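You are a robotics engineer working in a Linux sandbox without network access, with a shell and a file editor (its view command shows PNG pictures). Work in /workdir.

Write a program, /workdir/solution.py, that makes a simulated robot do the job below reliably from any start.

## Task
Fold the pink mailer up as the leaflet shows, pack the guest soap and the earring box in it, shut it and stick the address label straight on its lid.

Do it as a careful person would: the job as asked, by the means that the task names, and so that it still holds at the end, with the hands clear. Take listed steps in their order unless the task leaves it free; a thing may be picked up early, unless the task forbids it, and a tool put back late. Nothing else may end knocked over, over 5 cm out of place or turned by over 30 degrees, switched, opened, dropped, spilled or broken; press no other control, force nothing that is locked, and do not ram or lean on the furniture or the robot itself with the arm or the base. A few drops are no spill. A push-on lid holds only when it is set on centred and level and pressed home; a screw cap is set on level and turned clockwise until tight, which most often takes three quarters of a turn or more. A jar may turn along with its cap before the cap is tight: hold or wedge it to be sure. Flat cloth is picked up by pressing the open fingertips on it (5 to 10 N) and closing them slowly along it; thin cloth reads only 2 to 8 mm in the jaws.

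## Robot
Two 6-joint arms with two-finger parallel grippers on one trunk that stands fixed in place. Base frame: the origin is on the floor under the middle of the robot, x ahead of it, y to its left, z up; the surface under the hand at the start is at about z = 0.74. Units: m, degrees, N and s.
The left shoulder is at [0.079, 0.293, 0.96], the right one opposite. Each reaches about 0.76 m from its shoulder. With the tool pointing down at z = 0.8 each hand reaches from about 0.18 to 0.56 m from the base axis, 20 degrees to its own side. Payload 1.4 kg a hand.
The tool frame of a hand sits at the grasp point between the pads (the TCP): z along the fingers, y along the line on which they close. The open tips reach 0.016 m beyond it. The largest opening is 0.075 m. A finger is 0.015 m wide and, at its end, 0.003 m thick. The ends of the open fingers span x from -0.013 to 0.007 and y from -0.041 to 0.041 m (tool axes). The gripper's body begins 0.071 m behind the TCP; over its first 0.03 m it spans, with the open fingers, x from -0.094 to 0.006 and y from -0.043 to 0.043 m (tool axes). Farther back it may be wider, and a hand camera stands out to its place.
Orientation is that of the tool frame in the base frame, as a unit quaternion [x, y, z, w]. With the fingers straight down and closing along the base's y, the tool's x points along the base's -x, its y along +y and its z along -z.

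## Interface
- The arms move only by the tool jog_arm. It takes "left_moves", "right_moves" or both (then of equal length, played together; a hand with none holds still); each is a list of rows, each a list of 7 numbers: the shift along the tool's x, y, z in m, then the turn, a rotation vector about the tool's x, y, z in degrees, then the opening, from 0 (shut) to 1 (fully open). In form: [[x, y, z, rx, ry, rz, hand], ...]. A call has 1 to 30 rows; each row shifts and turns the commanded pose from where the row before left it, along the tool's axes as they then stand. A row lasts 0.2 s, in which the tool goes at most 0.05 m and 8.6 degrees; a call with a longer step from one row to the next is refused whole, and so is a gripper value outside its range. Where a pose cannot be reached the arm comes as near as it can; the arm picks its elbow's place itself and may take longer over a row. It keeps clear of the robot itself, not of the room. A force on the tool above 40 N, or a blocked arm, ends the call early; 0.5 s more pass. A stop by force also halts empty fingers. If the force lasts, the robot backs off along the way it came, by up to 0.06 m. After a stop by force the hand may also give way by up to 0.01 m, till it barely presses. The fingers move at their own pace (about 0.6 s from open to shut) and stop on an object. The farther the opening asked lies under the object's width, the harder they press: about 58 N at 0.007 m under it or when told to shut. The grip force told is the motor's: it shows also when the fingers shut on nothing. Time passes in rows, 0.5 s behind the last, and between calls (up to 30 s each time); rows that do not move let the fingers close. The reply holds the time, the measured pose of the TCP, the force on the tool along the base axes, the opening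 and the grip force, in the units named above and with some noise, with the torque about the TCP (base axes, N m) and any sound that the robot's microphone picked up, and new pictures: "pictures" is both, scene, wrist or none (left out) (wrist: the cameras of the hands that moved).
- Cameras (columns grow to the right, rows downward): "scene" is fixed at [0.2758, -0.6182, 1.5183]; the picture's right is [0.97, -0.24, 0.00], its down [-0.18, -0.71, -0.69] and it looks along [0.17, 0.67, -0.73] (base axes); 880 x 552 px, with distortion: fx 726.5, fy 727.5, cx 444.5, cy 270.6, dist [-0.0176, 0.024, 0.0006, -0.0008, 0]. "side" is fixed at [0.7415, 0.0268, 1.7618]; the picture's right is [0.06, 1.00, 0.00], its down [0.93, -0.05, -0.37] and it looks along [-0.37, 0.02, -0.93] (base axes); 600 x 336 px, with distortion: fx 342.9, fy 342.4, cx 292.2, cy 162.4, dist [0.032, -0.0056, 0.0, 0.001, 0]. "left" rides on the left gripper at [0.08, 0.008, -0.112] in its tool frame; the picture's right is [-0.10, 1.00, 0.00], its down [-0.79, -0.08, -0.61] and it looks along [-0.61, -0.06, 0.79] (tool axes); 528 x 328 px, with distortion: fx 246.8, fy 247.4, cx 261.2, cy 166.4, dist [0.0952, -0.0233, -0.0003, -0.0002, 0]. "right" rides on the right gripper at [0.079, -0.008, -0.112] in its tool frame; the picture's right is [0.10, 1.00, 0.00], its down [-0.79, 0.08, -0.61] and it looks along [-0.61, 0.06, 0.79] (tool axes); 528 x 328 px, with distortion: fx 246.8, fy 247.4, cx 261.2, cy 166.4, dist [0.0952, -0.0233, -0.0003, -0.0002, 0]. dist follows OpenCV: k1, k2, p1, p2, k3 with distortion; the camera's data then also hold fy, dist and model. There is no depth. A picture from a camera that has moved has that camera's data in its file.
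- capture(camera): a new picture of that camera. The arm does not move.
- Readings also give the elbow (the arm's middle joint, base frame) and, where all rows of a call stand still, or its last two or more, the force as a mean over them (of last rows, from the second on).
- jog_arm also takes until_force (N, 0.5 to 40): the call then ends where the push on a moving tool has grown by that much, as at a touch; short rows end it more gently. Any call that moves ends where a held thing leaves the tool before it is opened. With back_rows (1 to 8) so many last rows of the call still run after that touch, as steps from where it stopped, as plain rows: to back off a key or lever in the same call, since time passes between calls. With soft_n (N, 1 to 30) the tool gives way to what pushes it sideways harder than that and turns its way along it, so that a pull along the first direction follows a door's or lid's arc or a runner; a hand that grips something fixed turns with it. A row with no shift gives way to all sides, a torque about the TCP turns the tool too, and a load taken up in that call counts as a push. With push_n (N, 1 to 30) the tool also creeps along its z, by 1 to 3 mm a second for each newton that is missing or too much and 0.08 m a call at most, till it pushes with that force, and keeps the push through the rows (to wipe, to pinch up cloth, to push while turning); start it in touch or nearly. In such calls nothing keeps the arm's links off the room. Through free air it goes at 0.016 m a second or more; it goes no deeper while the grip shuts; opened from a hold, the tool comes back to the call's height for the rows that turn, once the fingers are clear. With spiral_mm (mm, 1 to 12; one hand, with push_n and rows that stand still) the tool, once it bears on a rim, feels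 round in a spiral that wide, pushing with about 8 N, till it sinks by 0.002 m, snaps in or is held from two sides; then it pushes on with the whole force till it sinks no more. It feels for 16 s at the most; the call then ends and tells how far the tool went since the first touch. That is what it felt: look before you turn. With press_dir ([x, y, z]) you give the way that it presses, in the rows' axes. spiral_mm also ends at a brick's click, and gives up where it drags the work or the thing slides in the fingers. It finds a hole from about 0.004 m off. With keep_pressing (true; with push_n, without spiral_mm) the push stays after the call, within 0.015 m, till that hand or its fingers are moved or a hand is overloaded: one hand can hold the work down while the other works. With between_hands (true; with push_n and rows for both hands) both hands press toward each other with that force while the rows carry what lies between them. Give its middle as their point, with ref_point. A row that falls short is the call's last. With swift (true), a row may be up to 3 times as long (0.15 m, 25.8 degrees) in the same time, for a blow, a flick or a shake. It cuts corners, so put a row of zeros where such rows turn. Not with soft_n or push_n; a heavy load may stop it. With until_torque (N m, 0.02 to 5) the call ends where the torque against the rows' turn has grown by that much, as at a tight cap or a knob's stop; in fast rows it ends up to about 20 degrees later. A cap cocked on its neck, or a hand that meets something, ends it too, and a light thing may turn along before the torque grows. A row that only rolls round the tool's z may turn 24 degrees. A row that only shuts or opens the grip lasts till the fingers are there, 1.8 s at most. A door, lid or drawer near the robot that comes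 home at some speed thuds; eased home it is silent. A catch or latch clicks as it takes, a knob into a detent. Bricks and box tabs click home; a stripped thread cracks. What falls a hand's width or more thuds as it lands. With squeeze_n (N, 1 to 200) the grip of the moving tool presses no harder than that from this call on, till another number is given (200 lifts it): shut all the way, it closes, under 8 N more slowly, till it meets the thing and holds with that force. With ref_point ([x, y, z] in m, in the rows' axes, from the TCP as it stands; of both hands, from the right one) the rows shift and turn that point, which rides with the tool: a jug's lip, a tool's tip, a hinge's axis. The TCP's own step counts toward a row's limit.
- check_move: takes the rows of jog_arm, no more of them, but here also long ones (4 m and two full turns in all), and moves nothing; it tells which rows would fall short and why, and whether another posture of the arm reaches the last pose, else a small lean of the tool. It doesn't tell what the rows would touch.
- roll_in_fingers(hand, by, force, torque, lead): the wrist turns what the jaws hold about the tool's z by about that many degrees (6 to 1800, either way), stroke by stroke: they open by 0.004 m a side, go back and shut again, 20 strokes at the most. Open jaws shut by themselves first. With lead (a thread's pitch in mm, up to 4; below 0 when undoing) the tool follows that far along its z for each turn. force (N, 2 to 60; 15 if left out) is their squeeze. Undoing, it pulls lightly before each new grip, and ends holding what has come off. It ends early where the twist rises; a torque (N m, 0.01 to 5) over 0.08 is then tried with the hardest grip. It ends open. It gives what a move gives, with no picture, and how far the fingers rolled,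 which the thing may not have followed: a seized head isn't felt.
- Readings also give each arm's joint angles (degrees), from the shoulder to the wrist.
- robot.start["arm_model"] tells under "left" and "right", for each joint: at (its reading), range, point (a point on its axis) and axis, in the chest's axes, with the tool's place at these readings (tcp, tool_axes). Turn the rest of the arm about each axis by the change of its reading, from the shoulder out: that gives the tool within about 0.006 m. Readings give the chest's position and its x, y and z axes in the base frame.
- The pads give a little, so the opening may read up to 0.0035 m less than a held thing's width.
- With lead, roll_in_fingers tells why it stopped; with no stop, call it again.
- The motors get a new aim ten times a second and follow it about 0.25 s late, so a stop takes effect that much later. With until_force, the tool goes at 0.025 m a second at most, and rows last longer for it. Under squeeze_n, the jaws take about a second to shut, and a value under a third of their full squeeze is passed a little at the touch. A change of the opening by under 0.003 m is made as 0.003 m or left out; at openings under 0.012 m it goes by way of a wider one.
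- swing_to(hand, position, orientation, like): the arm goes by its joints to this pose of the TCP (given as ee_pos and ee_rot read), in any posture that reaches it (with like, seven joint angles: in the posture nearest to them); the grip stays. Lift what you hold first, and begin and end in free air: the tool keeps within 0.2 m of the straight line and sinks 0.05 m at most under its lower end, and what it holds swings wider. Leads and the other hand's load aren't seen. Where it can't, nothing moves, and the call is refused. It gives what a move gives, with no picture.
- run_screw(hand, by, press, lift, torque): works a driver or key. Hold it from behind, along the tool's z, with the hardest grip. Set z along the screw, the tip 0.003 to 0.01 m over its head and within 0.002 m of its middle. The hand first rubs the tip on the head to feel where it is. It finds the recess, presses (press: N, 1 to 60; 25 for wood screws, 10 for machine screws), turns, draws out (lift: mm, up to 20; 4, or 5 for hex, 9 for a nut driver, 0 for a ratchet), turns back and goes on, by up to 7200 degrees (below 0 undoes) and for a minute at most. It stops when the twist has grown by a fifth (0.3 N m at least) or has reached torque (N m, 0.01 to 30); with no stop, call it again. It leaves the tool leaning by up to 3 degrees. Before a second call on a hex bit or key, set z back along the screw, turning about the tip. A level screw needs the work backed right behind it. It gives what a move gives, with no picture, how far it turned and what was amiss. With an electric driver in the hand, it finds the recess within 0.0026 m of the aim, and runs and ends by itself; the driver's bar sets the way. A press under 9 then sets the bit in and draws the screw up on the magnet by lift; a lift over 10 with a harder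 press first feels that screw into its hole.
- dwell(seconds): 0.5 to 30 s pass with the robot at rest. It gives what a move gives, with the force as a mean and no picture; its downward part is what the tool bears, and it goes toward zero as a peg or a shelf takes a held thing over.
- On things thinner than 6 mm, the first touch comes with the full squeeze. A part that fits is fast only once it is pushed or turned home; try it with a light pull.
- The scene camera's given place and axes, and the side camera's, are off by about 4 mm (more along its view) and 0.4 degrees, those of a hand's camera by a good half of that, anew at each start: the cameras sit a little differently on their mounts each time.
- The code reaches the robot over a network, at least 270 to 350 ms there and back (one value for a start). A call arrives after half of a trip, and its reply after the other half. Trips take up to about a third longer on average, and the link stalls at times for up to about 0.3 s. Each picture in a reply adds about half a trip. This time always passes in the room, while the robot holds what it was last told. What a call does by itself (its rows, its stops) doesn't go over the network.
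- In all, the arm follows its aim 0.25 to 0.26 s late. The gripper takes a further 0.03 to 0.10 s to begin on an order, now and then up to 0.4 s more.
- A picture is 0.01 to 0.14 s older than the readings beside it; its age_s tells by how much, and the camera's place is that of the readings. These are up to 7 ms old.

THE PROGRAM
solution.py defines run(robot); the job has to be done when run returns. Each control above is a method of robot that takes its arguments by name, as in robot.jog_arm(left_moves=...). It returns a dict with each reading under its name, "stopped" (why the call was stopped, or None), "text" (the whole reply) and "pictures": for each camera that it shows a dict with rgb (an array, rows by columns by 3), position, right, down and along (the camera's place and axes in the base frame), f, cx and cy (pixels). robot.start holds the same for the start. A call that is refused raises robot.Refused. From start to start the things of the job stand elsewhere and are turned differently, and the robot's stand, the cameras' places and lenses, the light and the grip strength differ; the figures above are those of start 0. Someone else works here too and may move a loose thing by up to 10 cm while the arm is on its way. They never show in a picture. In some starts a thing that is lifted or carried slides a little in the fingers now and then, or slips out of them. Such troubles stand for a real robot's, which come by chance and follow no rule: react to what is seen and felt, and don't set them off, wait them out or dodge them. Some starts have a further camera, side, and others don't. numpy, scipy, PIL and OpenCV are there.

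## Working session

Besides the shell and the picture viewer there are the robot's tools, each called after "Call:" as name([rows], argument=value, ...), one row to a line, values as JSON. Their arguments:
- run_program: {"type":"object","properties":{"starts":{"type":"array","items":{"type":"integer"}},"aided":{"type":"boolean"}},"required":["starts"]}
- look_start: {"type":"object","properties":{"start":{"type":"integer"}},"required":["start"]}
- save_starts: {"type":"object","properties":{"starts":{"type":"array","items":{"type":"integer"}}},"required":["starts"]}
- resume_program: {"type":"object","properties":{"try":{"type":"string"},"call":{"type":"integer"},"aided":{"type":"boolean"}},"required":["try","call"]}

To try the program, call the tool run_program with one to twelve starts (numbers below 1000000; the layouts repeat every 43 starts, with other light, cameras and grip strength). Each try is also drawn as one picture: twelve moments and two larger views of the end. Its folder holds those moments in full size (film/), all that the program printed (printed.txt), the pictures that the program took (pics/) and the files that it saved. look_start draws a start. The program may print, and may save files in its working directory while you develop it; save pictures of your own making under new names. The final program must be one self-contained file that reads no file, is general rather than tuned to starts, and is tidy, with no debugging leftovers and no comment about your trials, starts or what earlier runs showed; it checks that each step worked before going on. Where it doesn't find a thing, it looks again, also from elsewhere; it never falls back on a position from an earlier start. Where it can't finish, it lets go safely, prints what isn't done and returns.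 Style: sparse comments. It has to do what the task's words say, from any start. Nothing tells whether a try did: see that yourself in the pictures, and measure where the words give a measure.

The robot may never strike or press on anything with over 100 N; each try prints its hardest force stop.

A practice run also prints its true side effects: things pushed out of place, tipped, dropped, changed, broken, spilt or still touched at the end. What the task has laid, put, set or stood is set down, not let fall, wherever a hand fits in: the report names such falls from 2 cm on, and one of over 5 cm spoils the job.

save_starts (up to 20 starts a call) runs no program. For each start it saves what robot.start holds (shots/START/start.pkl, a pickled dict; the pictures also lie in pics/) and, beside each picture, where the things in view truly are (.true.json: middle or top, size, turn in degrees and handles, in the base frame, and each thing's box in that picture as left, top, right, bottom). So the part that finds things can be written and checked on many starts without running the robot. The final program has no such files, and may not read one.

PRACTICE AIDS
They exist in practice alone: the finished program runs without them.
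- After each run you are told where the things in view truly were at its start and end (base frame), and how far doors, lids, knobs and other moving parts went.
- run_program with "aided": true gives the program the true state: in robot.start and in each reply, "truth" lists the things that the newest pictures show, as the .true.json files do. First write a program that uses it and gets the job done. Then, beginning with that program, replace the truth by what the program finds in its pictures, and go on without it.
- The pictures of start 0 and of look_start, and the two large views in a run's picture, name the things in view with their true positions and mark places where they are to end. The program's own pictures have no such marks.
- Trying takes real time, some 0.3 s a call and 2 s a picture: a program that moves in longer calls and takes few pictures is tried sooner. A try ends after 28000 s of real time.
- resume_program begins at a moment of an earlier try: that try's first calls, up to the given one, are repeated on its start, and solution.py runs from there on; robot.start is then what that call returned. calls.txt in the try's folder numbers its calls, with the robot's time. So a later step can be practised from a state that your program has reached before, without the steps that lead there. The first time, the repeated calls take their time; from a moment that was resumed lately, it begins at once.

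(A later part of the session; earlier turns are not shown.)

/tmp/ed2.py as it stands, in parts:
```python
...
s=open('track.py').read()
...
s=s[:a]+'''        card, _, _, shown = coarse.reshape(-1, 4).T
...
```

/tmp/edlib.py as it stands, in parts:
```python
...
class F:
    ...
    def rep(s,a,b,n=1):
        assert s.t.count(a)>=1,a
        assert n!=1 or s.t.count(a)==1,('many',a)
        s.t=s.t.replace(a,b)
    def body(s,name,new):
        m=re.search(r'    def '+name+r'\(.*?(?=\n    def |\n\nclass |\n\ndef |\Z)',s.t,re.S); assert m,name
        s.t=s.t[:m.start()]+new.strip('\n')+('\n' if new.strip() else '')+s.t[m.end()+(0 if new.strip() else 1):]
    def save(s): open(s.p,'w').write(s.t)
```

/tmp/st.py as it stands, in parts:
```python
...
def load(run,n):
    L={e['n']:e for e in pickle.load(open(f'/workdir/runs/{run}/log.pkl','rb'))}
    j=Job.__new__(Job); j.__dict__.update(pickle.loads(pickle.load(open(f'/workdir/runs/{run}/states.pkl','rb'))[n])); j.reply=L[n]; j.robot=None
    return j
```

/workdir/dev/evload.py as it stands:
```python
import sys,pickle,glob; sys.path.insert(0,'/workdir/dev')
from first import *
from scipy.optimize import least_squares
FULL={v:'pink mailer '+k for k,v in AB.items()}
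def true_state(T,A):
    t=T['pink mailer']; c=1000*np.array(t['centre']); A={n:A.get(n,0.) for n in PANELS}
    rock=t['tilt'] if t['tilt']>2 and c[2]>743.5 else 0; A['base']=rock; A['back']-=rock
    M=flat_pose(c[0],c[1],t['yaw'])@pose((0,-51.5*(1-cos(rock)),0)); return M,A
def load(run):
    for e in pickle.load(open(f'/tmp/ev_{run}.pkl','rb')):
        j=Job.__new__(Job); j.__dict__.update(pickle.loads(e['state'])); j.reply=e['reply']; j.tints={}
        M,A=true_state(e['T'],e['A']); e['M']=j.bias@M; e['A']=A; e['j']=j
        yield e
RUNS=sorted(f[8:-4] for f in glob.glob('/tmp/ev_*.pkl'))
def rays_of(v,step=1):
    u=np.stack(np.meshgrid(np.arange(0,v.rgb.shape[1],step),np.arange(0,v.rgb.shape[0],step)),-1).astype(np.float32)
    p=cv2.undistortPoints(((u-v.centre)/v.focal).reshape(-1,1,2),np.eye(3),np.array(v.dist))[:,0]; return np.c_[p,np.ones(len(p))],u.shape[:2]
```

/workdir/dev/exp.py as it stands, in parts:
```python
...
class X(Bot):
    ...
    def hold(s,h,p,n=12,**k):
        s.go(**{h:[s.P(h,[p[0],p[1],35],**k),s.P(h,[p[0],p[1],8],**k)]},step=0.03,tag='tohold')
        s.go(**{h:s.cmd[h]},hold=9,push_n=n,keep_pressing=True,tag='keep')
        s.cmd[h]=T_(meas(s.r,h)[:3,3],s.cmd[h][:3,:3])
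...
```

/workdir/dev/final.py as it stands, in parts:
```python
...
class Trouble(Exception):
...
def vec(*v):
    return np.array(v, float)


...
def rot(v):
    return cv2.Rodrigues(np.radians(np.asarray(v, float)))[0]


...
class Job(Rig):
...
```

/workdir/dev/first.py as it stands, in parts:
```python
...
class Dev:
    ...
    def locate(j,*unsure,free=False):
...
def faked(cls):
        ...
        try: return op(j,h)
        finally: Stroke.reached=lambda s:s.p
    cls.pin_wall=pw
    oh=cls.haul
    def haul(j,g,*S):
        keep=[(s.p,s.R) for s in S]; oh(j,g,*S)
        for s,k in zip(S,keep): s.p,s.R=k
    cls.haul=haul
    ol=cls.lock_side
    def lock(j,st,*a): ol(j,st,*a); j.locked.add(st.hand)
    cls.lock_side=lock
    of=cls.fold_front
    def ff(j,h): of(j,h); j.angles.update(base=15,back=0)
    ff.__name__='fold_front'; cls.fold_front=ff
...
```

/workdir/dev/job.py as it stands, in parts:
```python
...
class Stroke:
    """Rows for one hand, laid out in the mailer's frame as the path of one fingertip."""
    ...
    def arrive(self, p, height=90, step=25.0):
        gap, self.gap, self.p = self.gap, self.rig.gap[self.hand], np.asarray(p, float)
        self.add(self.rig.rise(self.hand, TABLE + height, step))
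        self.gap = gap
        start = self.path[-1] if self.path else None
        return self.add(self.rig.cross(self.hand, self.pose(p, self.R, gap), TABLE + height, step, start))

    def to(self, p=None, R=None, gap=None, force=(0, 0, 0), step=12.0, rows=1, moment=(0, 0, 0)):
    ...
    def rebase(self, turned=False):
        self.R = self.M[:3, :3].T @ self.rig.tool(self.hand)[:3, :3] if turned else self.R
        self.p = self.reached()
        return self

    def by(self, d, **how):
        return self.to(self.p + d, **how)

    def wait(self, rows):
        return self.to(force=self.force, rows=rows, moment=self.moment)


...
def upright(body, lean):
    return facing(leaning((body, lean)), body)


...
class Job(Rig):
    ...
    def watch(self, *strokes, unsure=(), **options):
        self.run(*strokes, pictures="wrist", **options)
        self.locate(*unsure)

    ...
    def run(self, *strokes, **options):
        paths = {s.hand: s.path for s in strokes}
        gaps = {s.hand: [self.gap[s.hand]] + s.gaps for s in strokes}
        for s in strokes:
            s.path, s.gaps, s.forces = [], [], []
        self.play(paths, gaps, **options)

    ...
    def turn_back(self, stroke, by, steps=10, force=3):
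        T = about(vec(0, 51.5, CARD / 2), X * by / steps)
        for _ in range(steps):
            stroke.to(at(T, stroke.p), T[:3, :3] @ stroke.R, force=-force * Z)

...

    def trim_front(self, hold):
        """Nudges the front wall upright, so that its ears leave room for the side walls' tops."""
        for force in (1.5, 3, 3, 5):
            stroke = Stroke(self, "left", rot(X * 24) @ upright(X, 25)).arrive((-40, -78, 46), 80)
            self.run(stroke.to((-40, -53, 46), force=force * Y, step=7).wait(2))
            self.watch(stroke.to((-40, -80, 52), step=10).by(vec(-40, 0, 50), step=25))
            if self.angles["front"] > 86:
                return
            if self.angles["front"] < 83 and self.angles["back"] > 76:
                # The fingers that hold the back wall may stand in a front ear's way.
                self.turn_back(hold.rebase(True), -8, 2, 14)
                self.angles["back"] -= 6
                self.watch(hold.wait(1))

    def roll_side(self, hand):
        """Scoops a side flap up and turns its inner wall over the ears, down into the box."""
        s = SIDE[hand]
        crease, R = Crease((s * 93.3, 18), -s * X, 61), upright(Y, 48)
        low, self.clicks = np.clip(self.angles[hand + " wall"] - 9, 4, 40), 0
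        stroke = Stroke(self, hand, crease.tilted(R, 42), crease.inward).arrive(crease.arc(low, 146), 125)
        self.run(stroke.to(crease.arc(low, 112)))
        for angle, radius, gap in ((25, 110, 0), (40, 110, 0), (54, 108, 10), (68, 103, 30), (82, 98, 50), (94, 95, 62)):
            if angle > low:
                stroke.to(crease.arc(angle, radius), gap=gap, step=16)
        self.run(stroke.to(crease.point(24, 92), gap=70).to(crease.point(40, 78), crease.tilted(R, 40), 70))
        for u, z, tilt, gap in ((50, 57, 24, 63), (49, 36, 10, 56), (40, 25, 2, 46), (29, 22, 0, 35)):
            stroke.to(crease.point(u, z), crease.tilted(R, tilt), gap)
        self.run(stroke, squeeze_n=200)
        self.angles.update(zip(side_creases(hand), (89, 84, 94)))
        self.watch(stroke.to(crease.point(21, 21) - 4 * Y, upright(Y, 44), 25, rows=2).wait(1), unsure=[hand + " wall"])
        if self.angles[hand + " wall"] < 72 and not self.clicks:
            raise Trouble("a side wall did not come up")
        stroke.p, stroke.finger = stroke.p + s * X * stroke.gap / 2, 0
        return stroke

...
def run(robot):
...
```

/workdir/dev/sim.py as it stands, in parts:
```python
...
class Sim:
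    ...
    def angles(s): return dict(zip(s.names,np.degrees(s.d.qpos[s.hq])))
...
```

```bash
cd /workdir; ls runs/076_start489/pics | sed 's/_.*//' | uniq | tr '\n' ' '
```

```text
000 001 002 004 005 007 008 010 011 013 016 020 021 022 032 034 044 049 051 054 056 063 064 071 074 075 080 082 084 086 088 089 091 092 101 102 107 108 113 116 117 119 121 124 126 129 133 134 138 139 140 141 142 144 146 150 151 190 191 195 196 222 223 227 230 231 236 237 262 263 267 270 271 275 276 302 303 306 307 311 312 316 317 345 346 350 353 354 358 359 384 385 389 392 393 397 398 427 428 430 431 435 436 439 440 444 445 474 475 477 478 481 485 486 490 491 520 521 523 524 527 530 531 536 537 564 565 569 570 
```

```bash
cd /workdir; cat dev/boot.py /tmp/st.py; grep -n "class Tracker" dev/core.py; sed -n "$(grep -n 'class Sight' dev/core.py | cut -d: -f1),+215p" dev/core.py; sed -n 925,946p dev/core.py
```

```text
import sys; sys.path.insert(0,'/workdir/dev')
from evload import *
def boot(run):
    L=pickle.load(open(f'/workdir/runs/{run}/log.pkl','rb')); old=next(load(run))['j']
    class R: start=L[0]
    j=Job(R); j.arms=old.arms; j.angles={n:0 for n in PANELS}; j.M=old.M; j.bias=old.bias; j.balance('scene',j.M)
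    j.reply=[e for e in L if e['tag'].startswith('calibrate')][0]
    for h in HANDS: j.balance(h,j.M)
    return j,L
def true_thing(j,t,n): return j.bias@flat_pose(1000*t['centre'][0],1000*t['centre'][1],t['yaw']+90*(n=='guest soap'))
import sys; sys.path.insert(0,'/workdir/dev')
from first import *
def load(run,n):
    L={e['n']:e for e in pickle.load(open(f'/workdir/runs/{run}/log.pkl','rb'))}
    j=Job.__new__(Job); j.__dict__.update(pickle.loads(pickle.load(open(f'/workdir/runs/{run}/states.pkl','rb'))[n])); j.reply=L[n]; j.robot=None
    return j
405:class Tracker:
class Sight:
    """A picture prepared for following the mailer. Its camera may be off by spread (mm, degrees)."""

    def __init__(self, view, spread):
        self.view, self.T, self.spread = view, view.T, np.repeat(spread, 3)
        self.near = view.T[2, 3] < TABLE + 500
        outer = (view.red - view.pink + 0.12 * view.light) / 0.15
        self.layers = cv2.merge([np.clip(view.card / 0.12, -1, 1), outer, view.light / 0.3, view.shown])
        cell = 6
        coarse = cv2.blur(self.layers, (3, 3))[cell // 2::cell, cell // 2::cell]
        u = np.stack(np.meshgrid(*(np.arange(n) * cell + cell // 2 for n in coarse.shape[1::-1])), -1)
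        rays = cv2.undistortPoints(((u - view.centre) / view.focal).reshape(-1, 1, 2), np.eye(3), np.array(view.dist))[:, 0]
        card, _, _, shown = coarse.reshape(-1, 4).T
        self.rays, self.card = np.c_[rays, np.ones(len(rays))][shown > 0.8], card[shown > 0.8]

    def covered(self, frames):
        return first_hit(inv(self.T) @ frames, self.rays) >= 0

    def edges(self, frames, reach):
        """For the rim points in view: which, where, the way across the edge, its miss (px) and a weight."""
        frames = inv(self.T) @ frames
        F = frames[RIM_PANEL]
        rim = RIM.copy()
        rim[:, 0, 2] = eyes(frames)[1][RIM_PANEL]
        Q, along, outward = (rim @ F[:, :3, :3].swapaxes(1, 2)).swapaxes(0, 1)
        Q = Q + F[:, :3, 3]
        across = np.cross(along, Q)
        across /= np.linalg.norm(across, axis=1)[:, None]
        slant = (across * outward).sum(1)
        across *= np.sign(slant)[:, None]
        u = self.view.pixels(Q)
        k = np.flatnonzero((abs(slant) > 0.2) & (Q[:, 2] > 40) & (abs(u - self.view.centre) < self.view.centre - 3).all(1))
        inside, outside = first_hit(frames, np.r_[Q[k] - 2 * outward[k], Q[k] + 5 * across[k]]).reshape(2, -1)
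        alike = (outside >= 0) & ((frames[outside, :3, 2] * F[k, :3, 2]).sum(1) > 0.85)
        keep = (inside == RIM_PANEL[k]) & ~alike
        k, free = k[keep], outside[keep] < 0
        if not len(k):
            return k, Q[k], Q[k], np.zeros(0), np.zeros(0), 0
        Q, u = Q[k], u[k]
        scale = np.linalg.norm(Q, axis=1)[:, None] / self.view.focal[0]
        s = np.arange(-reach - 2.0, reach + 2.1)
        line = (u[:, None] + (self.view.pixels(Q + across[k] * scale) - u)[:, None] * s[:, None]).astype(np.float32)
        profile = cv2.remap(self.layers, line[..., 0], line[..., 1], cv2.INTER_LINEAR)
        inner, outer = (profile[:, :-4] + profile[:, 1:-3]) / 2, (profile[:, 3:-1] + profile[:, 4:]) / 2
        step = inner - outer
        strength = np.maximum(step[..., 0] / 1.5, ~free[:, None] * np.tanh(np.hypot(step[..., 1], step[..., 2])) * 0.8)
        strength *= (inner[..., 0] > 0) * np.minimum(inner[..., 3], outer[..., 3])
        s = s[2:-2]
        best = (strength * (1 - 0.4 * abs(s) / reach)).argmax(1)
        peak = strength[np.arange(len(k)), best]
        w = np.clip(strength - 0.6 * peak[:, None], 0, None) * (abs(s - s[best, None]) < 3)
        miss = w @ s / (w.sum(1) + 1e-9)
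        weight = np.clip(2.5 * peak - 0.6, 0, 1) * (abs(miss) < reach - 0.5)
        return k, Q, across[k] / scale, miss, weight, profile[..., 3].min(1).sum()


class Tracker:
    """Fits the mailer's place and the angles of its creases, of which only the loose ones give much, to pictures."""

    def __init__(self, sights, M, angles, loose):
        self.sights, self.M, self.M0 = sights, M, M
        self.angles = np.array([angles[name] for name in NAMES], float)
        self.expected = self.angles.copy()
        self.leeway = np.array([8 if name in loose else 1.2 for name in NAMES])
        for sight in sights:
            sight.T = sight.view.T

    def frames(self):
        return panel_frames(self.M, dict(zip(NAMES, self.angles)))

    def hinges(self, frames):
        points, axes = (frames[:, :3, :3] @ HINGES.swapaxes(1, 2)).transpose(2, 0, 1)
        return points + frames[:, :3, 3], axes

    def refine(self, reaches):
        n = 3 + len(NAMES)
        sigma = np.concatenate([(12, 12, 4), self.leeway] + [sight.spread for sight in self.sights])
        for reach in reaches:
            frames, rows, misses, weights = self.frames(), [], [], []
            points, axes = self.hinges(frames)
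            for i, sight in enumerate(self.sights):
                k, Q, g, miss, weight, _ = sight.edges(frames, reach)
                P, G = at(sight.T, Q), g @ sight.T[:3, :3].T
                J = np.zeros((len(k), len(sigma)))
                J[:, :2] = G @ self.M[:3, :2]
                J[:, 2] = np.radians(np.cross(P - self.M[:3, 3], G)[:, 2])
                J[:, 3:n] = np.radians(np.cross(P, G) @ axes.T - G @ np.cross(axes, points).T) * SWINGS[RIM_PANEL[k]]
                J[:, n + 6 * i:n + 6 * i + 6] = -np.c_[g, np.radians(np.cross(Q, g))]
                noise = np.sqrt(0.5 + 0.6 * (g * g).sum(1) + (reach / 6) ** 2)
                rows.append(J / noise[:, None])
                misses.append(miss / noise)
                weights.append(weight)
            J, miss, weight = map(np.concatenate, (rows, misses, weights))
            gone = np.concatenate([offset(inv(self.M0) @ self.M)[[0, 1, 5]], self.angles - self.expected]
                                  + [offset(inv(sight.view.T) @ sight.T) for sight in self.sights])
            x = np.zeros(len(sigma))
            for width in (4, 3, 2, 1.5, 1.2, 1.2):
                w = weight / (1 + ((miss - J @ x) / width) ** 2) ** 2 / 3
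                H = J.T @ (J * w[:, None]) + np.diag(sigma ** -2)
                x = np.linalg.solve(H, J.T @ (w * miss) - gone / sigma ** 2)
            self.M = self.M @ nudge(vec(x[0], x[1], 0, 0, 0, x[2]))
            self.angles += x[3:n]
            self.angles[ROOTS] = np.maximum(self.angles[ROOTS], 0)
            for sight, shift in zip(self.sights, x[n:].reshape(-1, 6)):
                sight.T = sight.T @ nudge(shift)
        self.seen = np.sqrt(np.diag(np.linalg.inv(H)))[3:n] < 4.5

    def score(self, M, angles, edges=True):
        frames, total = panel_frames(M, dict(zip(NAMES, angles))), 0
        for sight in self.sights:
            total += sight.card[sight.covered(frames)].sum()
            if edges:
                *_, miss, weight, shown = sight.edges(frames, 4)
                total += 1.5 * weight @ np.exp(-miss ** 2 / 12) - 0.6 * shown
        return total

    def search(self, starts):
        """Moves the mailer to where it covers most card."""
        cover = lambda M: self.score(M, self.angles, False)
        self.M = self.M0 = max((climb(cover, M, (64, 32, 16, 8), 0.4) for M in starts), key=cover)

    def rethink(self, name):
        """Takes another angle for a crease if it fits clearly better."""
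        h = NAMES.index(name)
        values = np.r_[self.angles[h], trial_angles(name)]
        scores = np.array([self.score(self.M, np.where(np.arange(len(NAMES)) == h, a, self.angles)) for a in values])
        best = (scores - 5 * np.minimum(abs(values - values[0]) / 20, 1)).argmax()
        self.angles[h] = self.expected[h] = values[best]
        if best:
            self.leeway[h] = 8
        return best > 0

    def follow(self, unsure):
        """Returns the share of the rim in view that is found on an edge."""
        self.refine((22, 14, 8, 5))
        for _ in range(2):
            changed = [self.rethink(name) for name in NAMES if name in unsure]
            self.refine((12, 8, 5, 3) if any(changed) else (3, 3))
            if not any(changed) or len(changed) < 2:
                break
        self.angles = np.where(self.seen & (self.leeway > 2), self.angles, self.expected)
        found = [sight.edges(self.frames(), 4)[3:] for sight in self.sights if sight.near]
        return min((weight @ np.exp(-miss ** 2 / 12) + 15) / (shown + 25) for miss, weight, shown in found)


def finger_rim():
    rim = []
    for edge, outward in zip(FINGER_EDGES, (Y, -Y)):
        edge = np.array(edge, float)
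        for a, b in zip(edge[:-1], edge[1:]):
            rim += [(a + s * (b - a), unit(b - a), outward) for s in (0.2, 0.5, 0.8)]
    rim = np.array(rim + [(FINGER_END, Y, Z)] * 3)
    return np.concatenate([rim, rim * (1, -1, 1)])


FINGERS = finger_rim()


# ---------------------------------------------------------------- arms

class Arm:
    JOINTS = [0, 1, 3, 4, 5, 6]
    STIFFNESS = vec(270, 400, 300, 17, 14, 9)

    def __init__(self, model, chest):
        pick = lambda key: np.array(model[key], float)[self.JOINTS]
        self.home, self.limits = pick("at"), pick("range")
        self.points = at(chest, 1000 * pick("point"))
        self.axes = np.array([chest[:3, :3] @ unit(a) for a in pick("axis")])
        axes = Rotation.from_matrix(np.array(model["tool_axes"]).T).as_matrix()
        self.tool = chest @ pose(1000 * np.array(model["tcp"]), axes)
        self.error = np.zeros(6)
        self.mount = np.eye(4)

    def chain(self, q):
        T, points, axes = np.eye(4), [], []
        for p, a, turn in zip(self.points, self.axes, q - self.home):
            points.append(at(T, p))
            axes.append(T[:3, :3] @ a)
            T = T @ about(p, a * turn)
        return T @ self.tool, np.array(points), np.array(axes)

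    def forward(self, q):
        return self.chain(q)[0]

    def guess(self, T):
        wrist = at(T, (-43, 0, -167))[:2] - self.points[0, :2]
        heading = np.degrees(np.arctan2(wrist[1], wrist[0]))
        roll = wrap(np.degrees(np.arctan2(-T[1, 0], -T[0, 0])) - heading)
        sense = np.sign(self.axes[0, 2])
        return vec(sense * heading, 35, 80, 50, 90, -sense * np.clip(roll, -110, 110))

    def solve(self, T, near=None):
        for q in ([] if near is None else [near]) + [self.guess(T)]:
            for _ in range(30):
                C, points, axes = self.chain(q)
                e = np.r_[T[:3, 3] - C[:3, 3], 3 * rotvec(T[:3, :3] @ C[:3, :3].T)]
                if e @ e < 0.003:
                    return q
                J = np.c_[np.radians(np.cross(axes, C[:3, 3] - points)), 3 * axes].T
                dq = np.linalg.solve(J.T @ J + 0.002 * np.eye(6), J.T @ e)
                q = np.clip(q + dq * min(1, 25 / abs(dq).max()), self.limits[:, 0] - 6, self.limits[:, 1] + 6)
        raise Unreachable("a pose is out of reach")

    def joints_for(self, T, near=None, margin=0.5):
        """The joint readings at which the tool truly is at T."""
        q = self.solve(T, near) - self.error
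        if (q < self.limits[:, 0] + margin).any() or (q > self.limits[:, 1] - margin).any():
            raise Unreachable("a pose lies beyond a joint's range")
        return q

    def joints_near(self, T, near, tip):
        """As joints_for, but where that fails the tool may turn a little about its tip."""
        def miss(q):
            C = self.forward(q + self.error)
            return np.r_[at(C, tip) - at(T, tip), 0.3 * rotvec(C[:3, :3] @ T[:3, :3].T)]
            pictures[camera] = self.robot.capture(camera=camera)["pictures"][camera]
        return View(pictures[camera], self.tints.get(camera, CARD_TINT))

    def balance(self, camera, M):
        """Learns a camera's tint from the blank at M and the table round it."""
        view, colours = self.look(camera), []
        for kind, beyond, shade in (("card", -15, 0), ("wood", 15, vec(-0.04, 0.08, -0.26))):
            u = view.project(at(M, OUTLINE[:, 0] + beyond * OUTLINE[:, 2]))
            u = u[(view.sample(view.colour(kind), u) > 0) & (view.sample(view.rgb[..., 0].astype(float), u) < 238)]
            colours += list(np.stack([view.sample(view.log[..., i], u) for i in range(3)], 1) - shade)
        if len(colours) > 30:
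            self.tints[camera] = self.tints.get(camera, CARD_TINT) + np.median(colours - np.mean(colours, 1)[:, None], 0)

    def look(self, camera):
        """A picture with its camera's true place."""
        view = self.view(camera)
        if camera in HANDS:
            view.T = self.camera(camera, view)
        return view

    def camera(self, hand, view):
        return self.arms[hand].truly(self.joints(hand), view.T) @ self.arms[hand].mount
```

```bash
cd /workdir; cat > /tmp/prior.py <<'E'
import sys,pickle,glob; sys.path.insert(0,'/workdir/dev')
from first import *
class Cap:
    def __init__(s,e): s.e=e
    def capture(s,camera): return s.e
    def dwell(s,seconds): raise Trouble('dwell')
for d in sorted(sum([glob.glob(f'/workdir/runs/{a}*') for a in sys.argv[1:]],[])):
    try: L=pickle.load(open(d+'/log.pkl','rb')); S=pickle.load(open(d+'/states.pkl','rb'))
    except Exception: continue
    i=next((i for i,e in enumerate(L) if e['tag'].startswith('trim_front')),None)
    if i is None: continue
    w,c=L[i+1],L[i+2]; out=[]
    for prior,uns in ((None,()),(83,()),(85,()),(87,()),(None,('front',)),(85,('front',))):
        j=Job.__new__(Job); j.__dict__.update(pickle.loads(S[w['n']])); j.reply=dict(w); j.robot=Cap(c)
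        if prior: j.angles['front']=max(j.angles['front'],prior)
        try: sh=j.locate(*uns); out.append(f"{j.angles['front']-w['A']['front']:+5.1f}/{sh:.2f}")
        except Trouble: out.append('  dwell   ')
    # a wall that has not moved: the look before the nudge, with a prior that is too high
    w,c=L[i-2],L[i-1]; o2=[]
    for prior,uns in ((85,()),(85,('front',))):
        j=Job.__new__(Job); j.__dict__.update(pickle.loads(S[w['n']])); j.reply=dict(w); j.robot=Cap(c); j.angles['front']=prior
        try: sh=j.locate(*uns); o2.append(f"{j.angles['front']-w['A']['front']:+5.1f}")
        except Exception: o2.append('  -  ')
    print(d[-3:],f"{L[i+1]['A']['front']:.1f}",*out,'| before',f"{w['A']['front']:.1f}",*o2)
E
python3 /tmp/prior.py 074 072 069
```

```text
348 90.0  +0.2/0.84  +0.3/0.83  +0.4/0.84  +0.4/0.84  +0.5/0.85  +0.5/0.82 | before 79.2  +1.3  +1.1
349 90.6  -0.8/0.81  -0.8/0.81  -0.6/0.80  -0.7/0.81  -0.8/0.78  -0.8/0.81 | before 83.7  +0.9  +0.9
350 91.7  -1.0/0.79  -1.1/0.80  -0.9/0.79  -0.5/0.79  -0.7/0.80  -0.7/0.79 | before 81.4  +3.0  +2.6
351 89.3  -1.3/0.77  -1.2/0.78  -0.1/0.78  -1.3/0.73  -1.1/0.77  +0.1/0.79 | before 81.6  +0.7  +0.6
354 90.4  -1.6/0.74  -1.6/0.74  -1.7/0.76  -1.6/0.73  -1.5/0.70  -1.2/0.78 | before 83.2  +1.7  +1.7
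355 84.1  +1.0/0.87  +1.1/0.87  +1.0/0.87  +1.3/0.87  +1.2/0.86  +1.0/0.87 | before 78.9  +0.9  +0.2
356 87.9  -0.6/0.71  -1.0/0.84  -0.9/0.84  -1.0/0.84  -0.5/0.71  -0.8/0.84 | before 80.2  +2.2  +2.0
357 90.9  +0.9/0.77  +1.0/0.75  +0.8/0.78  +0.6/0.73  +1.4/0.74  +1.0/0.77 | before 80.6  -1.0  -1.1
358 85.3  -0.1/0.75  -0.0/0.75  +0.1/0.75  +0.0/0.75  +0.1/0.75  +0.1/0.75 | before 78.3  +1.0  +0.8
361 90.7  -0.0/0.84  -0.0/0.84  -0.0/0.83  +0.1/0.83  +0.2/0.83  +0.1/0.83 | before 79.4  +1.0  +0.7
363 88.4  -0.6/0.79  -0.8/0.79  -0.8/0.79  -0.3/0.79  -0.4/0.79  -0.8/0.79 | before 79.4  +2.0  +1.9
365 83.6  +0.0/0.83  +0.1/0.83  +0.1/0.83  +0.3/0.84  +0.2/0.83  +0.1/0.83 | before 81.6  +3.0  +2.9
345 91.0  -1.7/0.72  -1.7/0.72  -1.7/0.72  -1.6/0.72  -1.3/0.73  -1.6/0.72 | before 83.1  +1.6  +1.6
346 86.7  -1.0/0.74  -0.6/0.74  -0.4/0.75  -0.5/0.74  -0.4/0.75  -0.9/0.77 | before 78.8  +0.6  +0.4
352 92.2  -0.4/0.80  -0.4/0.80  -0.8/0.75  -0.8/0.78  -0.2/0.80  -0.6/0.75 | before 82.8  +0.5  +0.4
366 88.0  -0.8/0.72  -0.8/0.72  -0.8/0.71  -0.7/0.72  -0.7/0.72  -0.7/0.71 | before 82.4  +1.2  +1.2
367 87.0  -0.2/0.79  -0.2/0.80  +0.5/0.80  +0.5/0.80  -0.0/0.80  +0.5/0.80 | before 81.9  +2.7  +2.5
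368 88.6  -0.6/0.81  -0.5/0.81  -0.4/0.81  -0.5/0.81  -0.4/0.81  -0.4/0.82 | before 80.1  +0.7  +0.6
369 90.6  -0.1/0.79  -0.0/0.79  -0.0/0.79  +0.0/0.79  +0.1/0.79  +0.1/0.79 | before 81.8  +2.1  +2.1
370 87.8  -0.1/0.80  -0.1/0.80  -0.1/0.80  -0.1/0.79  +0.0/0.80  +0.0/0.80 | before 82.0  +2.0  +1.9
372 88.7 -14.4/0.72  -0.9/0.72  -0.7/0.73  -0.8/0.72 -14.4/0.73  -0.6/0.74 | before 72.9 +12.7  +0.7
373 90.2  +0.1/0.75  -0.0/0.75  +0.2/0.75  +0.4/0.74  +0.6/0.74  +0.4/0.74 | before 79.7  +0.7  +0.5
375 86.9  -1.0/0.74  -1.0/0.74  -0.9/0.75  -0.8/0.75  -0.9/0.75  -0.9/0.75 | before 80.4  +1.3  +1.2
399 88.1  -0.2/0.78  -0.1/0.77  -0.1/0.78  -0.8/0.75  +0.1/0.78  +0.2/0.79 | before 80.2  +2.3  +2.1
419 88.5  +0.5/0.85  +0.6/0.85  +0.6/0.85  +0.6/0.85  +0.7/0.85  +0.7/0.85 | before 81.7  +0.4  +0.2
420 89.7  -0.1/0.79  -0.0/0.79  +0.0/0.79  +0.1/0.79  +0.2/0.79  +0.2/0.79 | before 79.3  +0.9  +0.7
422 90.8   dwell     -2.5/0.65  -2.3/0.65  -2.4/0.65  -1.8/0.66  -2.3/0.65 | before 78.9  +1.0  +0.8
423 88.8  -1.2/0.78  -1.1/0.78  -1.1/0.78  -1.0/0.78  -1.0/0.78  -1.0/0.78 | before 80.5  +0.7  +0.5
424 84.4  -0.0/0.82  -0.0/0.82  -0.0/0.82  +0.0/0.81  -0.1/0.82  -0.1/0.82 | before 84.4  +0.6  +0.7
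425 88.8  -0.2/0.82  +0.3/0.84  +0.3/0.84  +0.3/0.83  +0.2/0.83  +0.4/0.83 | before 78.6  +1.2  +1.1
426 91.4  -0.2/0.78  -0.2/0.78  -0.1/0.78  -0.0/0.79  +0.1/0.78  +0.1/0.78 | before 81.2  +0.7  +0.6
427 90.3  -0.6/0.75  -0.6/0.75  -0.7/0.76  -0.6/0.76  -0.4/0.75  -0.5/0.76 | before 82.8  +1.0  +0.9
429 88.8  -2.0/0.71  -1.9/0.71  -1.9/0.71  -1.8/0.71  -1.8/0.71  -1.8/0.71 | before 79.7  +1.2  +1.0
431 92.7  -0.7/0.77  -0.7/0.77  -0.7/0.77  -0.7/0.78  -0.5/0.77  -0.5/0.77 | before 83.2  +2.9  +3.0
438 92.6  -0.4/0.77  -0.3/0.77  -0.2/0.77  -0.1/0.77  +0.0/0.77  +0.2/0.77 | before 81.2  +0.6  +0.5
444 88.7 -16.2/0.70  -0.9/0.75  -0.8/0.75  -0.8/0.75 -16.4/0.69  -0.8/0.75 | before 76.1  +2.8  +2.3
```

```bash
cd /workdir; cp dev/job.py dev/job_ctx28a.py; cat /tmp/edlib.py; python3 - <<'E'
import sys; sys.path.insert(0,'/tmp')
from edlib import *
f=F('job.py')
old=f.s[f.s.index('    def trim_front(self, hold):'):f.s.index('    def roll_side(self, hand):')]
new='''    def front_in(self, force):
        stroke = Stroke(self, "left", rot(X * 24) @ upright(X, 25)).arrive((-40, -78, 46), 80)
        self.run(stroke.to((-40, -53, 46), force=force * Y, step=7).wait(2))
        self.angles["front"] = 85
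        self.watch(stroke.to((-40, -80, 52), step=10).by(vec(-40, 0, 50), step=25), unsure=["front"])

    def front_out(self, y):
        stroke = Stroke(self, "left", upright(X, 25)).arrive((-40, -33, 53), 85)
        self.run(stroke.to((-40, y, 53), step=6).wait(2))
        self.angles["front"] = 88
        self.watch(stroke.to((-40, -38, 56), step=10).by(vec(-10, 0, 25), step=25).by(vec(-30, -42, 20), step=25))

    def trim_front(self, hold):
        """Nudges the front wall nearly upright. Leaning out, it lifts its ears against the side walls' tops;
        leaning in, it stands in the inner walls' way."""
        forces, depths = [0.8, 1.9, 3, 3, 5], [-45, -46.3, -47.6, -49]
        self.front_in(forces.pop(0))
        while True:
            front = self.angles["front"]
            if front > 90.3 and depths:
                self.front_out(depths.pop(0))
            elif front < 85.7 and forces:
                if front < 83 and len(forces) < 4 and self.angles["back"] > 76:
                    # The fingers that hold the back wall may stand in a front ear's way.
                    self.turn_back(hold.rebase(True), -8, 2, 14)
                    self.angles["back"] -= 6
                    self.watch(hold.wait(1))
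                self.front_in(forces.pop(0))
            else:
                return

'''
f.rep(old,new); f.save()
E
cat /tmp/all.sh; cat dev/sol_hybrid.py; cat /tmp/rep.py | head -30
```

```text
import re
class F:
    def __init__(s,p): s.p='/workdir/dev/'+p; s.t=open(s.p).read()
    def rep(s,a,b,n=1):
        assert s.t.count(a)>=1,a
        assert n!=1 or s.t.count(a)==1,('many',a)
        s.t=s.t.replace(a,b)
    def body(s,name,new):
        m=re.search(r'    def '+name+r'\(.*?(?=\n    def |\n\nclass |\n\ndef |\Z)',s.t,re.S); assert m,name
        s.t=s.t[:m.start()]+new.strip('\n')+('\n' if new.strip() else '')+s.t[m.end()+(0 if new.strip() else 1):]
    def save(s): open(s.p,'w').write(s.t)
cd /workdir; export OMP_NUM_THREADS=1
for n in "$@"; do python3 dev/dry.py $n > /tmp/dry_$n.txt 2>&1; done
import sys; sys.path.insert(0,'/workdir/dev')
from first import *
class J(Dev,Job): FORCE=('shut','label'); HELP=False
def run(robot): runjob(robot,J,script)
import re,sys
for n in range(43):
    L=open(f'/tmp/d_start{n}/log.txt').read().split('\n'); o=open(f'/tmp/dry_{n}.txt').read().split('\n'); tag={l.split()[0]:l.split()[2] for l in L if re.match(r'\d+ \d+s \S',l)}
    out=[]; seen={}
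    for l in o:
        m=re.match(r"call (\d+) clearance \((-?\d+), '(\w+)', '(\w+)'",l)
        if m: k=tag.get(m.group(1),'?').split(':')[0]; seen[k]=min(seen.get(k,(99,)),(int(m.group(2)),m.group(3)[:9]+m.group(4)[:4]))
        elif l.startswith('SHORT'): seen['SHORT '+tag.get(l.split()[1],'?')]=(0,'')
        elif 'Error' in l: out.append(l[:100])
    out+=[f'{k}{v[0]}{v[1]}' for k,v in seen.items()]+sorted(set(l[8:130] for l in L if l.startswith('TROUBLE')))
    if out or not any('labelled' in l for l in L): print(n,o[-2].split()[-1],*out)Traceback (most recent call last):
  File "<stdin>", line 4, in <module>
AttributeError: 'F' object has no attribute 's'
```

```bash
cd /workdir; python3 - <<'E'
import sys; sys.path.insert(0,'/tmp')
from edlib import *
f=F('job.py')
f.body('trim_front','''    def front_in(self, force):
        stroke = Stroke(self, "left", rot(X * 24) @ upright(X, 25)).arrive((-40, -78, 46), 80)
        self.run(stroke.to((-40, -53, 46), force=force * Y, step=7).wait(2))
        self.angles["front"] = 85
        self.watch(stroke.to((-40, -80, 52), step=10).by(vec(-40, 0, 50), step=25), unsure=["front"])
        return self.angles["front"]

    def front_out(self, y):
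        stroke = Stroke(self, "left", upright(X, 25)).arrive((-40, -33, 53), 85)
        self.run(stroke.to((-40, y, 53), step=6).wait(2))
        self.angles["front"] = 88
        self.watch(stroke.to((-40, -38, 56), step=10).by(vec(-10, 0, 25), step=25).by(vec(-30, -42, 20), step=25))
        return self.angles["front"]

    def trim_front(self, hold, least=85.7, most=90.3):
        """Nudges the front wall nearly upright. Leaning out, it lifts its ears against the side walls' tops;
        leaning in, it stands in the inner walls' way."""
        front, force, y = 0, 0.8, -45
        for _ in range(6):
            if front > most:
                front = self.front_out(y)
                y += -1.3 if front > most else 1
            elif front < least:
                if front < 83 and force > 2 and self.angles["back"] > 76:
                    # The fingers that hold the back wall may stand in a front ear's way.
                    self.turn_back(hold.rebase(True), -8, 2, 14)
                    self.angles["back"] -= 6
                    self.watch(hold.wait(1))
                front = self.front_in(force)
                force += 1.1 if front < least else -0.8
''')
f.save()
g=F('first.py')
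g.rep("    ol=cls.lock_side\n","""    ofi=cls.front_in
    def fi(j,force): ofi(j,force); return 92
    cls.front_in=fi
    ol=cls.lock_side
""")
g.save()
E
diff dev/job_ctx28a.py dev/job.py | head -70; cp dev/sol_hybrid.py solution.py; time (sh /tmp/all.sh $(seq 0 2 42) & sh /tmp/all.sh $(seq 1 2 41); wait); python3 /tmp/rep.py; cp dev/final_075.py solution.py
```

```text
586,598c586,615
<     def trim_front(self, hold):
<         """Nudges the front wall upright, so that its ears leave room for the side walls' tops."""
<         for force in (1.5, 3, 3, 5):
<             stroke = Stroke(self, "left", rot(X * 24) @ upright(X, 25)).arrive((-40, -78, 46), 80)
<             self.run(stroke.to((-40, -53, 46), force=force * Y, step=7).wait(2))
<             self.watch(stroke.to((-40, -80, 52), step=10).by(vec(-40, 0, 50), step=25))
<             if self.angles["front"] > 86:
<                 return
<             if self.angles["front"] < 83 and self.angles["back"] > 76:
<                 # The fingers that hold the back wall may stand in a front ear's way.
<                 self.turn_back(hold.rebase(True), -8, 2, 14)
<                 self.angles["back"] -= 6
<                 self.watch(hold.wait(1))
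---
>     def front_in(self, force):
>         stroke = Stroke(self, "left", rot(X * 24) @ upright(X, 25)).arrive((-40, -78, 46), 80)
>         self.run(stroke.to((-40, -53, 46), force=force * Y, step=7).wait(2))
>         self.angles["front"] = 85
>         self.watch(stroke.to((-40, -80, 52), step=10).by(vec(-40, 0, 50), step=25), unsure=["front"])
>         return self.angles["front"]
> 
>     def front_out(self, y):
>         stroke = Stroke(self, "left", upright(X, 25)).arrive((-40, -33, 53), 85)
>         self.run(stroke.to((-40, y, 53), step=6).wait(2))
>         self.angles["front"] = 88
>         self.watch(stroke.to((-40, -38, 56), step=10).by(vec(-10, 0, 25), step=25).by(vec(-30, -42, 20), step=25))
>         return self.angles["front"]
> 
>     def trim_front(self, hold, least=85.7, most=90.3):
>         """Nudges the front wall nearly upright. Leaning out, it lifts its ears against the side walls' tops;
>         leaning in, it stands in the inner walls' way."""
>         front, force, y = 0, 0.8, -45
>         for _ in range(6):
>             if front > most:
>                 front = self.front_out(y)
>                 y += -1.3 if front > most else 1
>             elif front < least:
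>                 if front < 83 and force > 2 and self.angles["back"] > 76:
>                     # The fingers that hold the back wall may stand in a front ear's way.
>                     self.turn_back(hold.rebase(True), -8, 2, 14)
>                     self.angles["back"] -= 6
>                     self.watch(hold.wait(1))
>                 front = self.front_in(force)
>                 force += 1.1 if front < least else -0.8
5 550 fold_back_ear23bodyfing
6 550 slide23rightcamFEED
7 611 slide23rightcamFEED watch22rightcamFEED
9 627 watch19rightbodyFEED slide19rightbodyFEED
13 567 slide21rightcamFEED watch22rightcamFEED
16 594 slide20rightcamFEED
19 594 slide20rightcamFEED watch20rightcamFEED
23 587 lay_label17rightbodyFEED
24 607 slide19rightcamFEED watch20rightcamFEED
26 614 slide23rightcamFEED watch23rightcamFEED
30 584 watch18righttipLEAF slide16righttipLEAF
34 625 watch22rightcamFEED slide20rightcamFEED
35 596 slide21rightcamFEED watch20rightcamFEED
40 612 slide23rightcamFEED lay_label22rightbodyFEED
real	4m29.718s
user	8m39.125s
sys	0m5.032s
```

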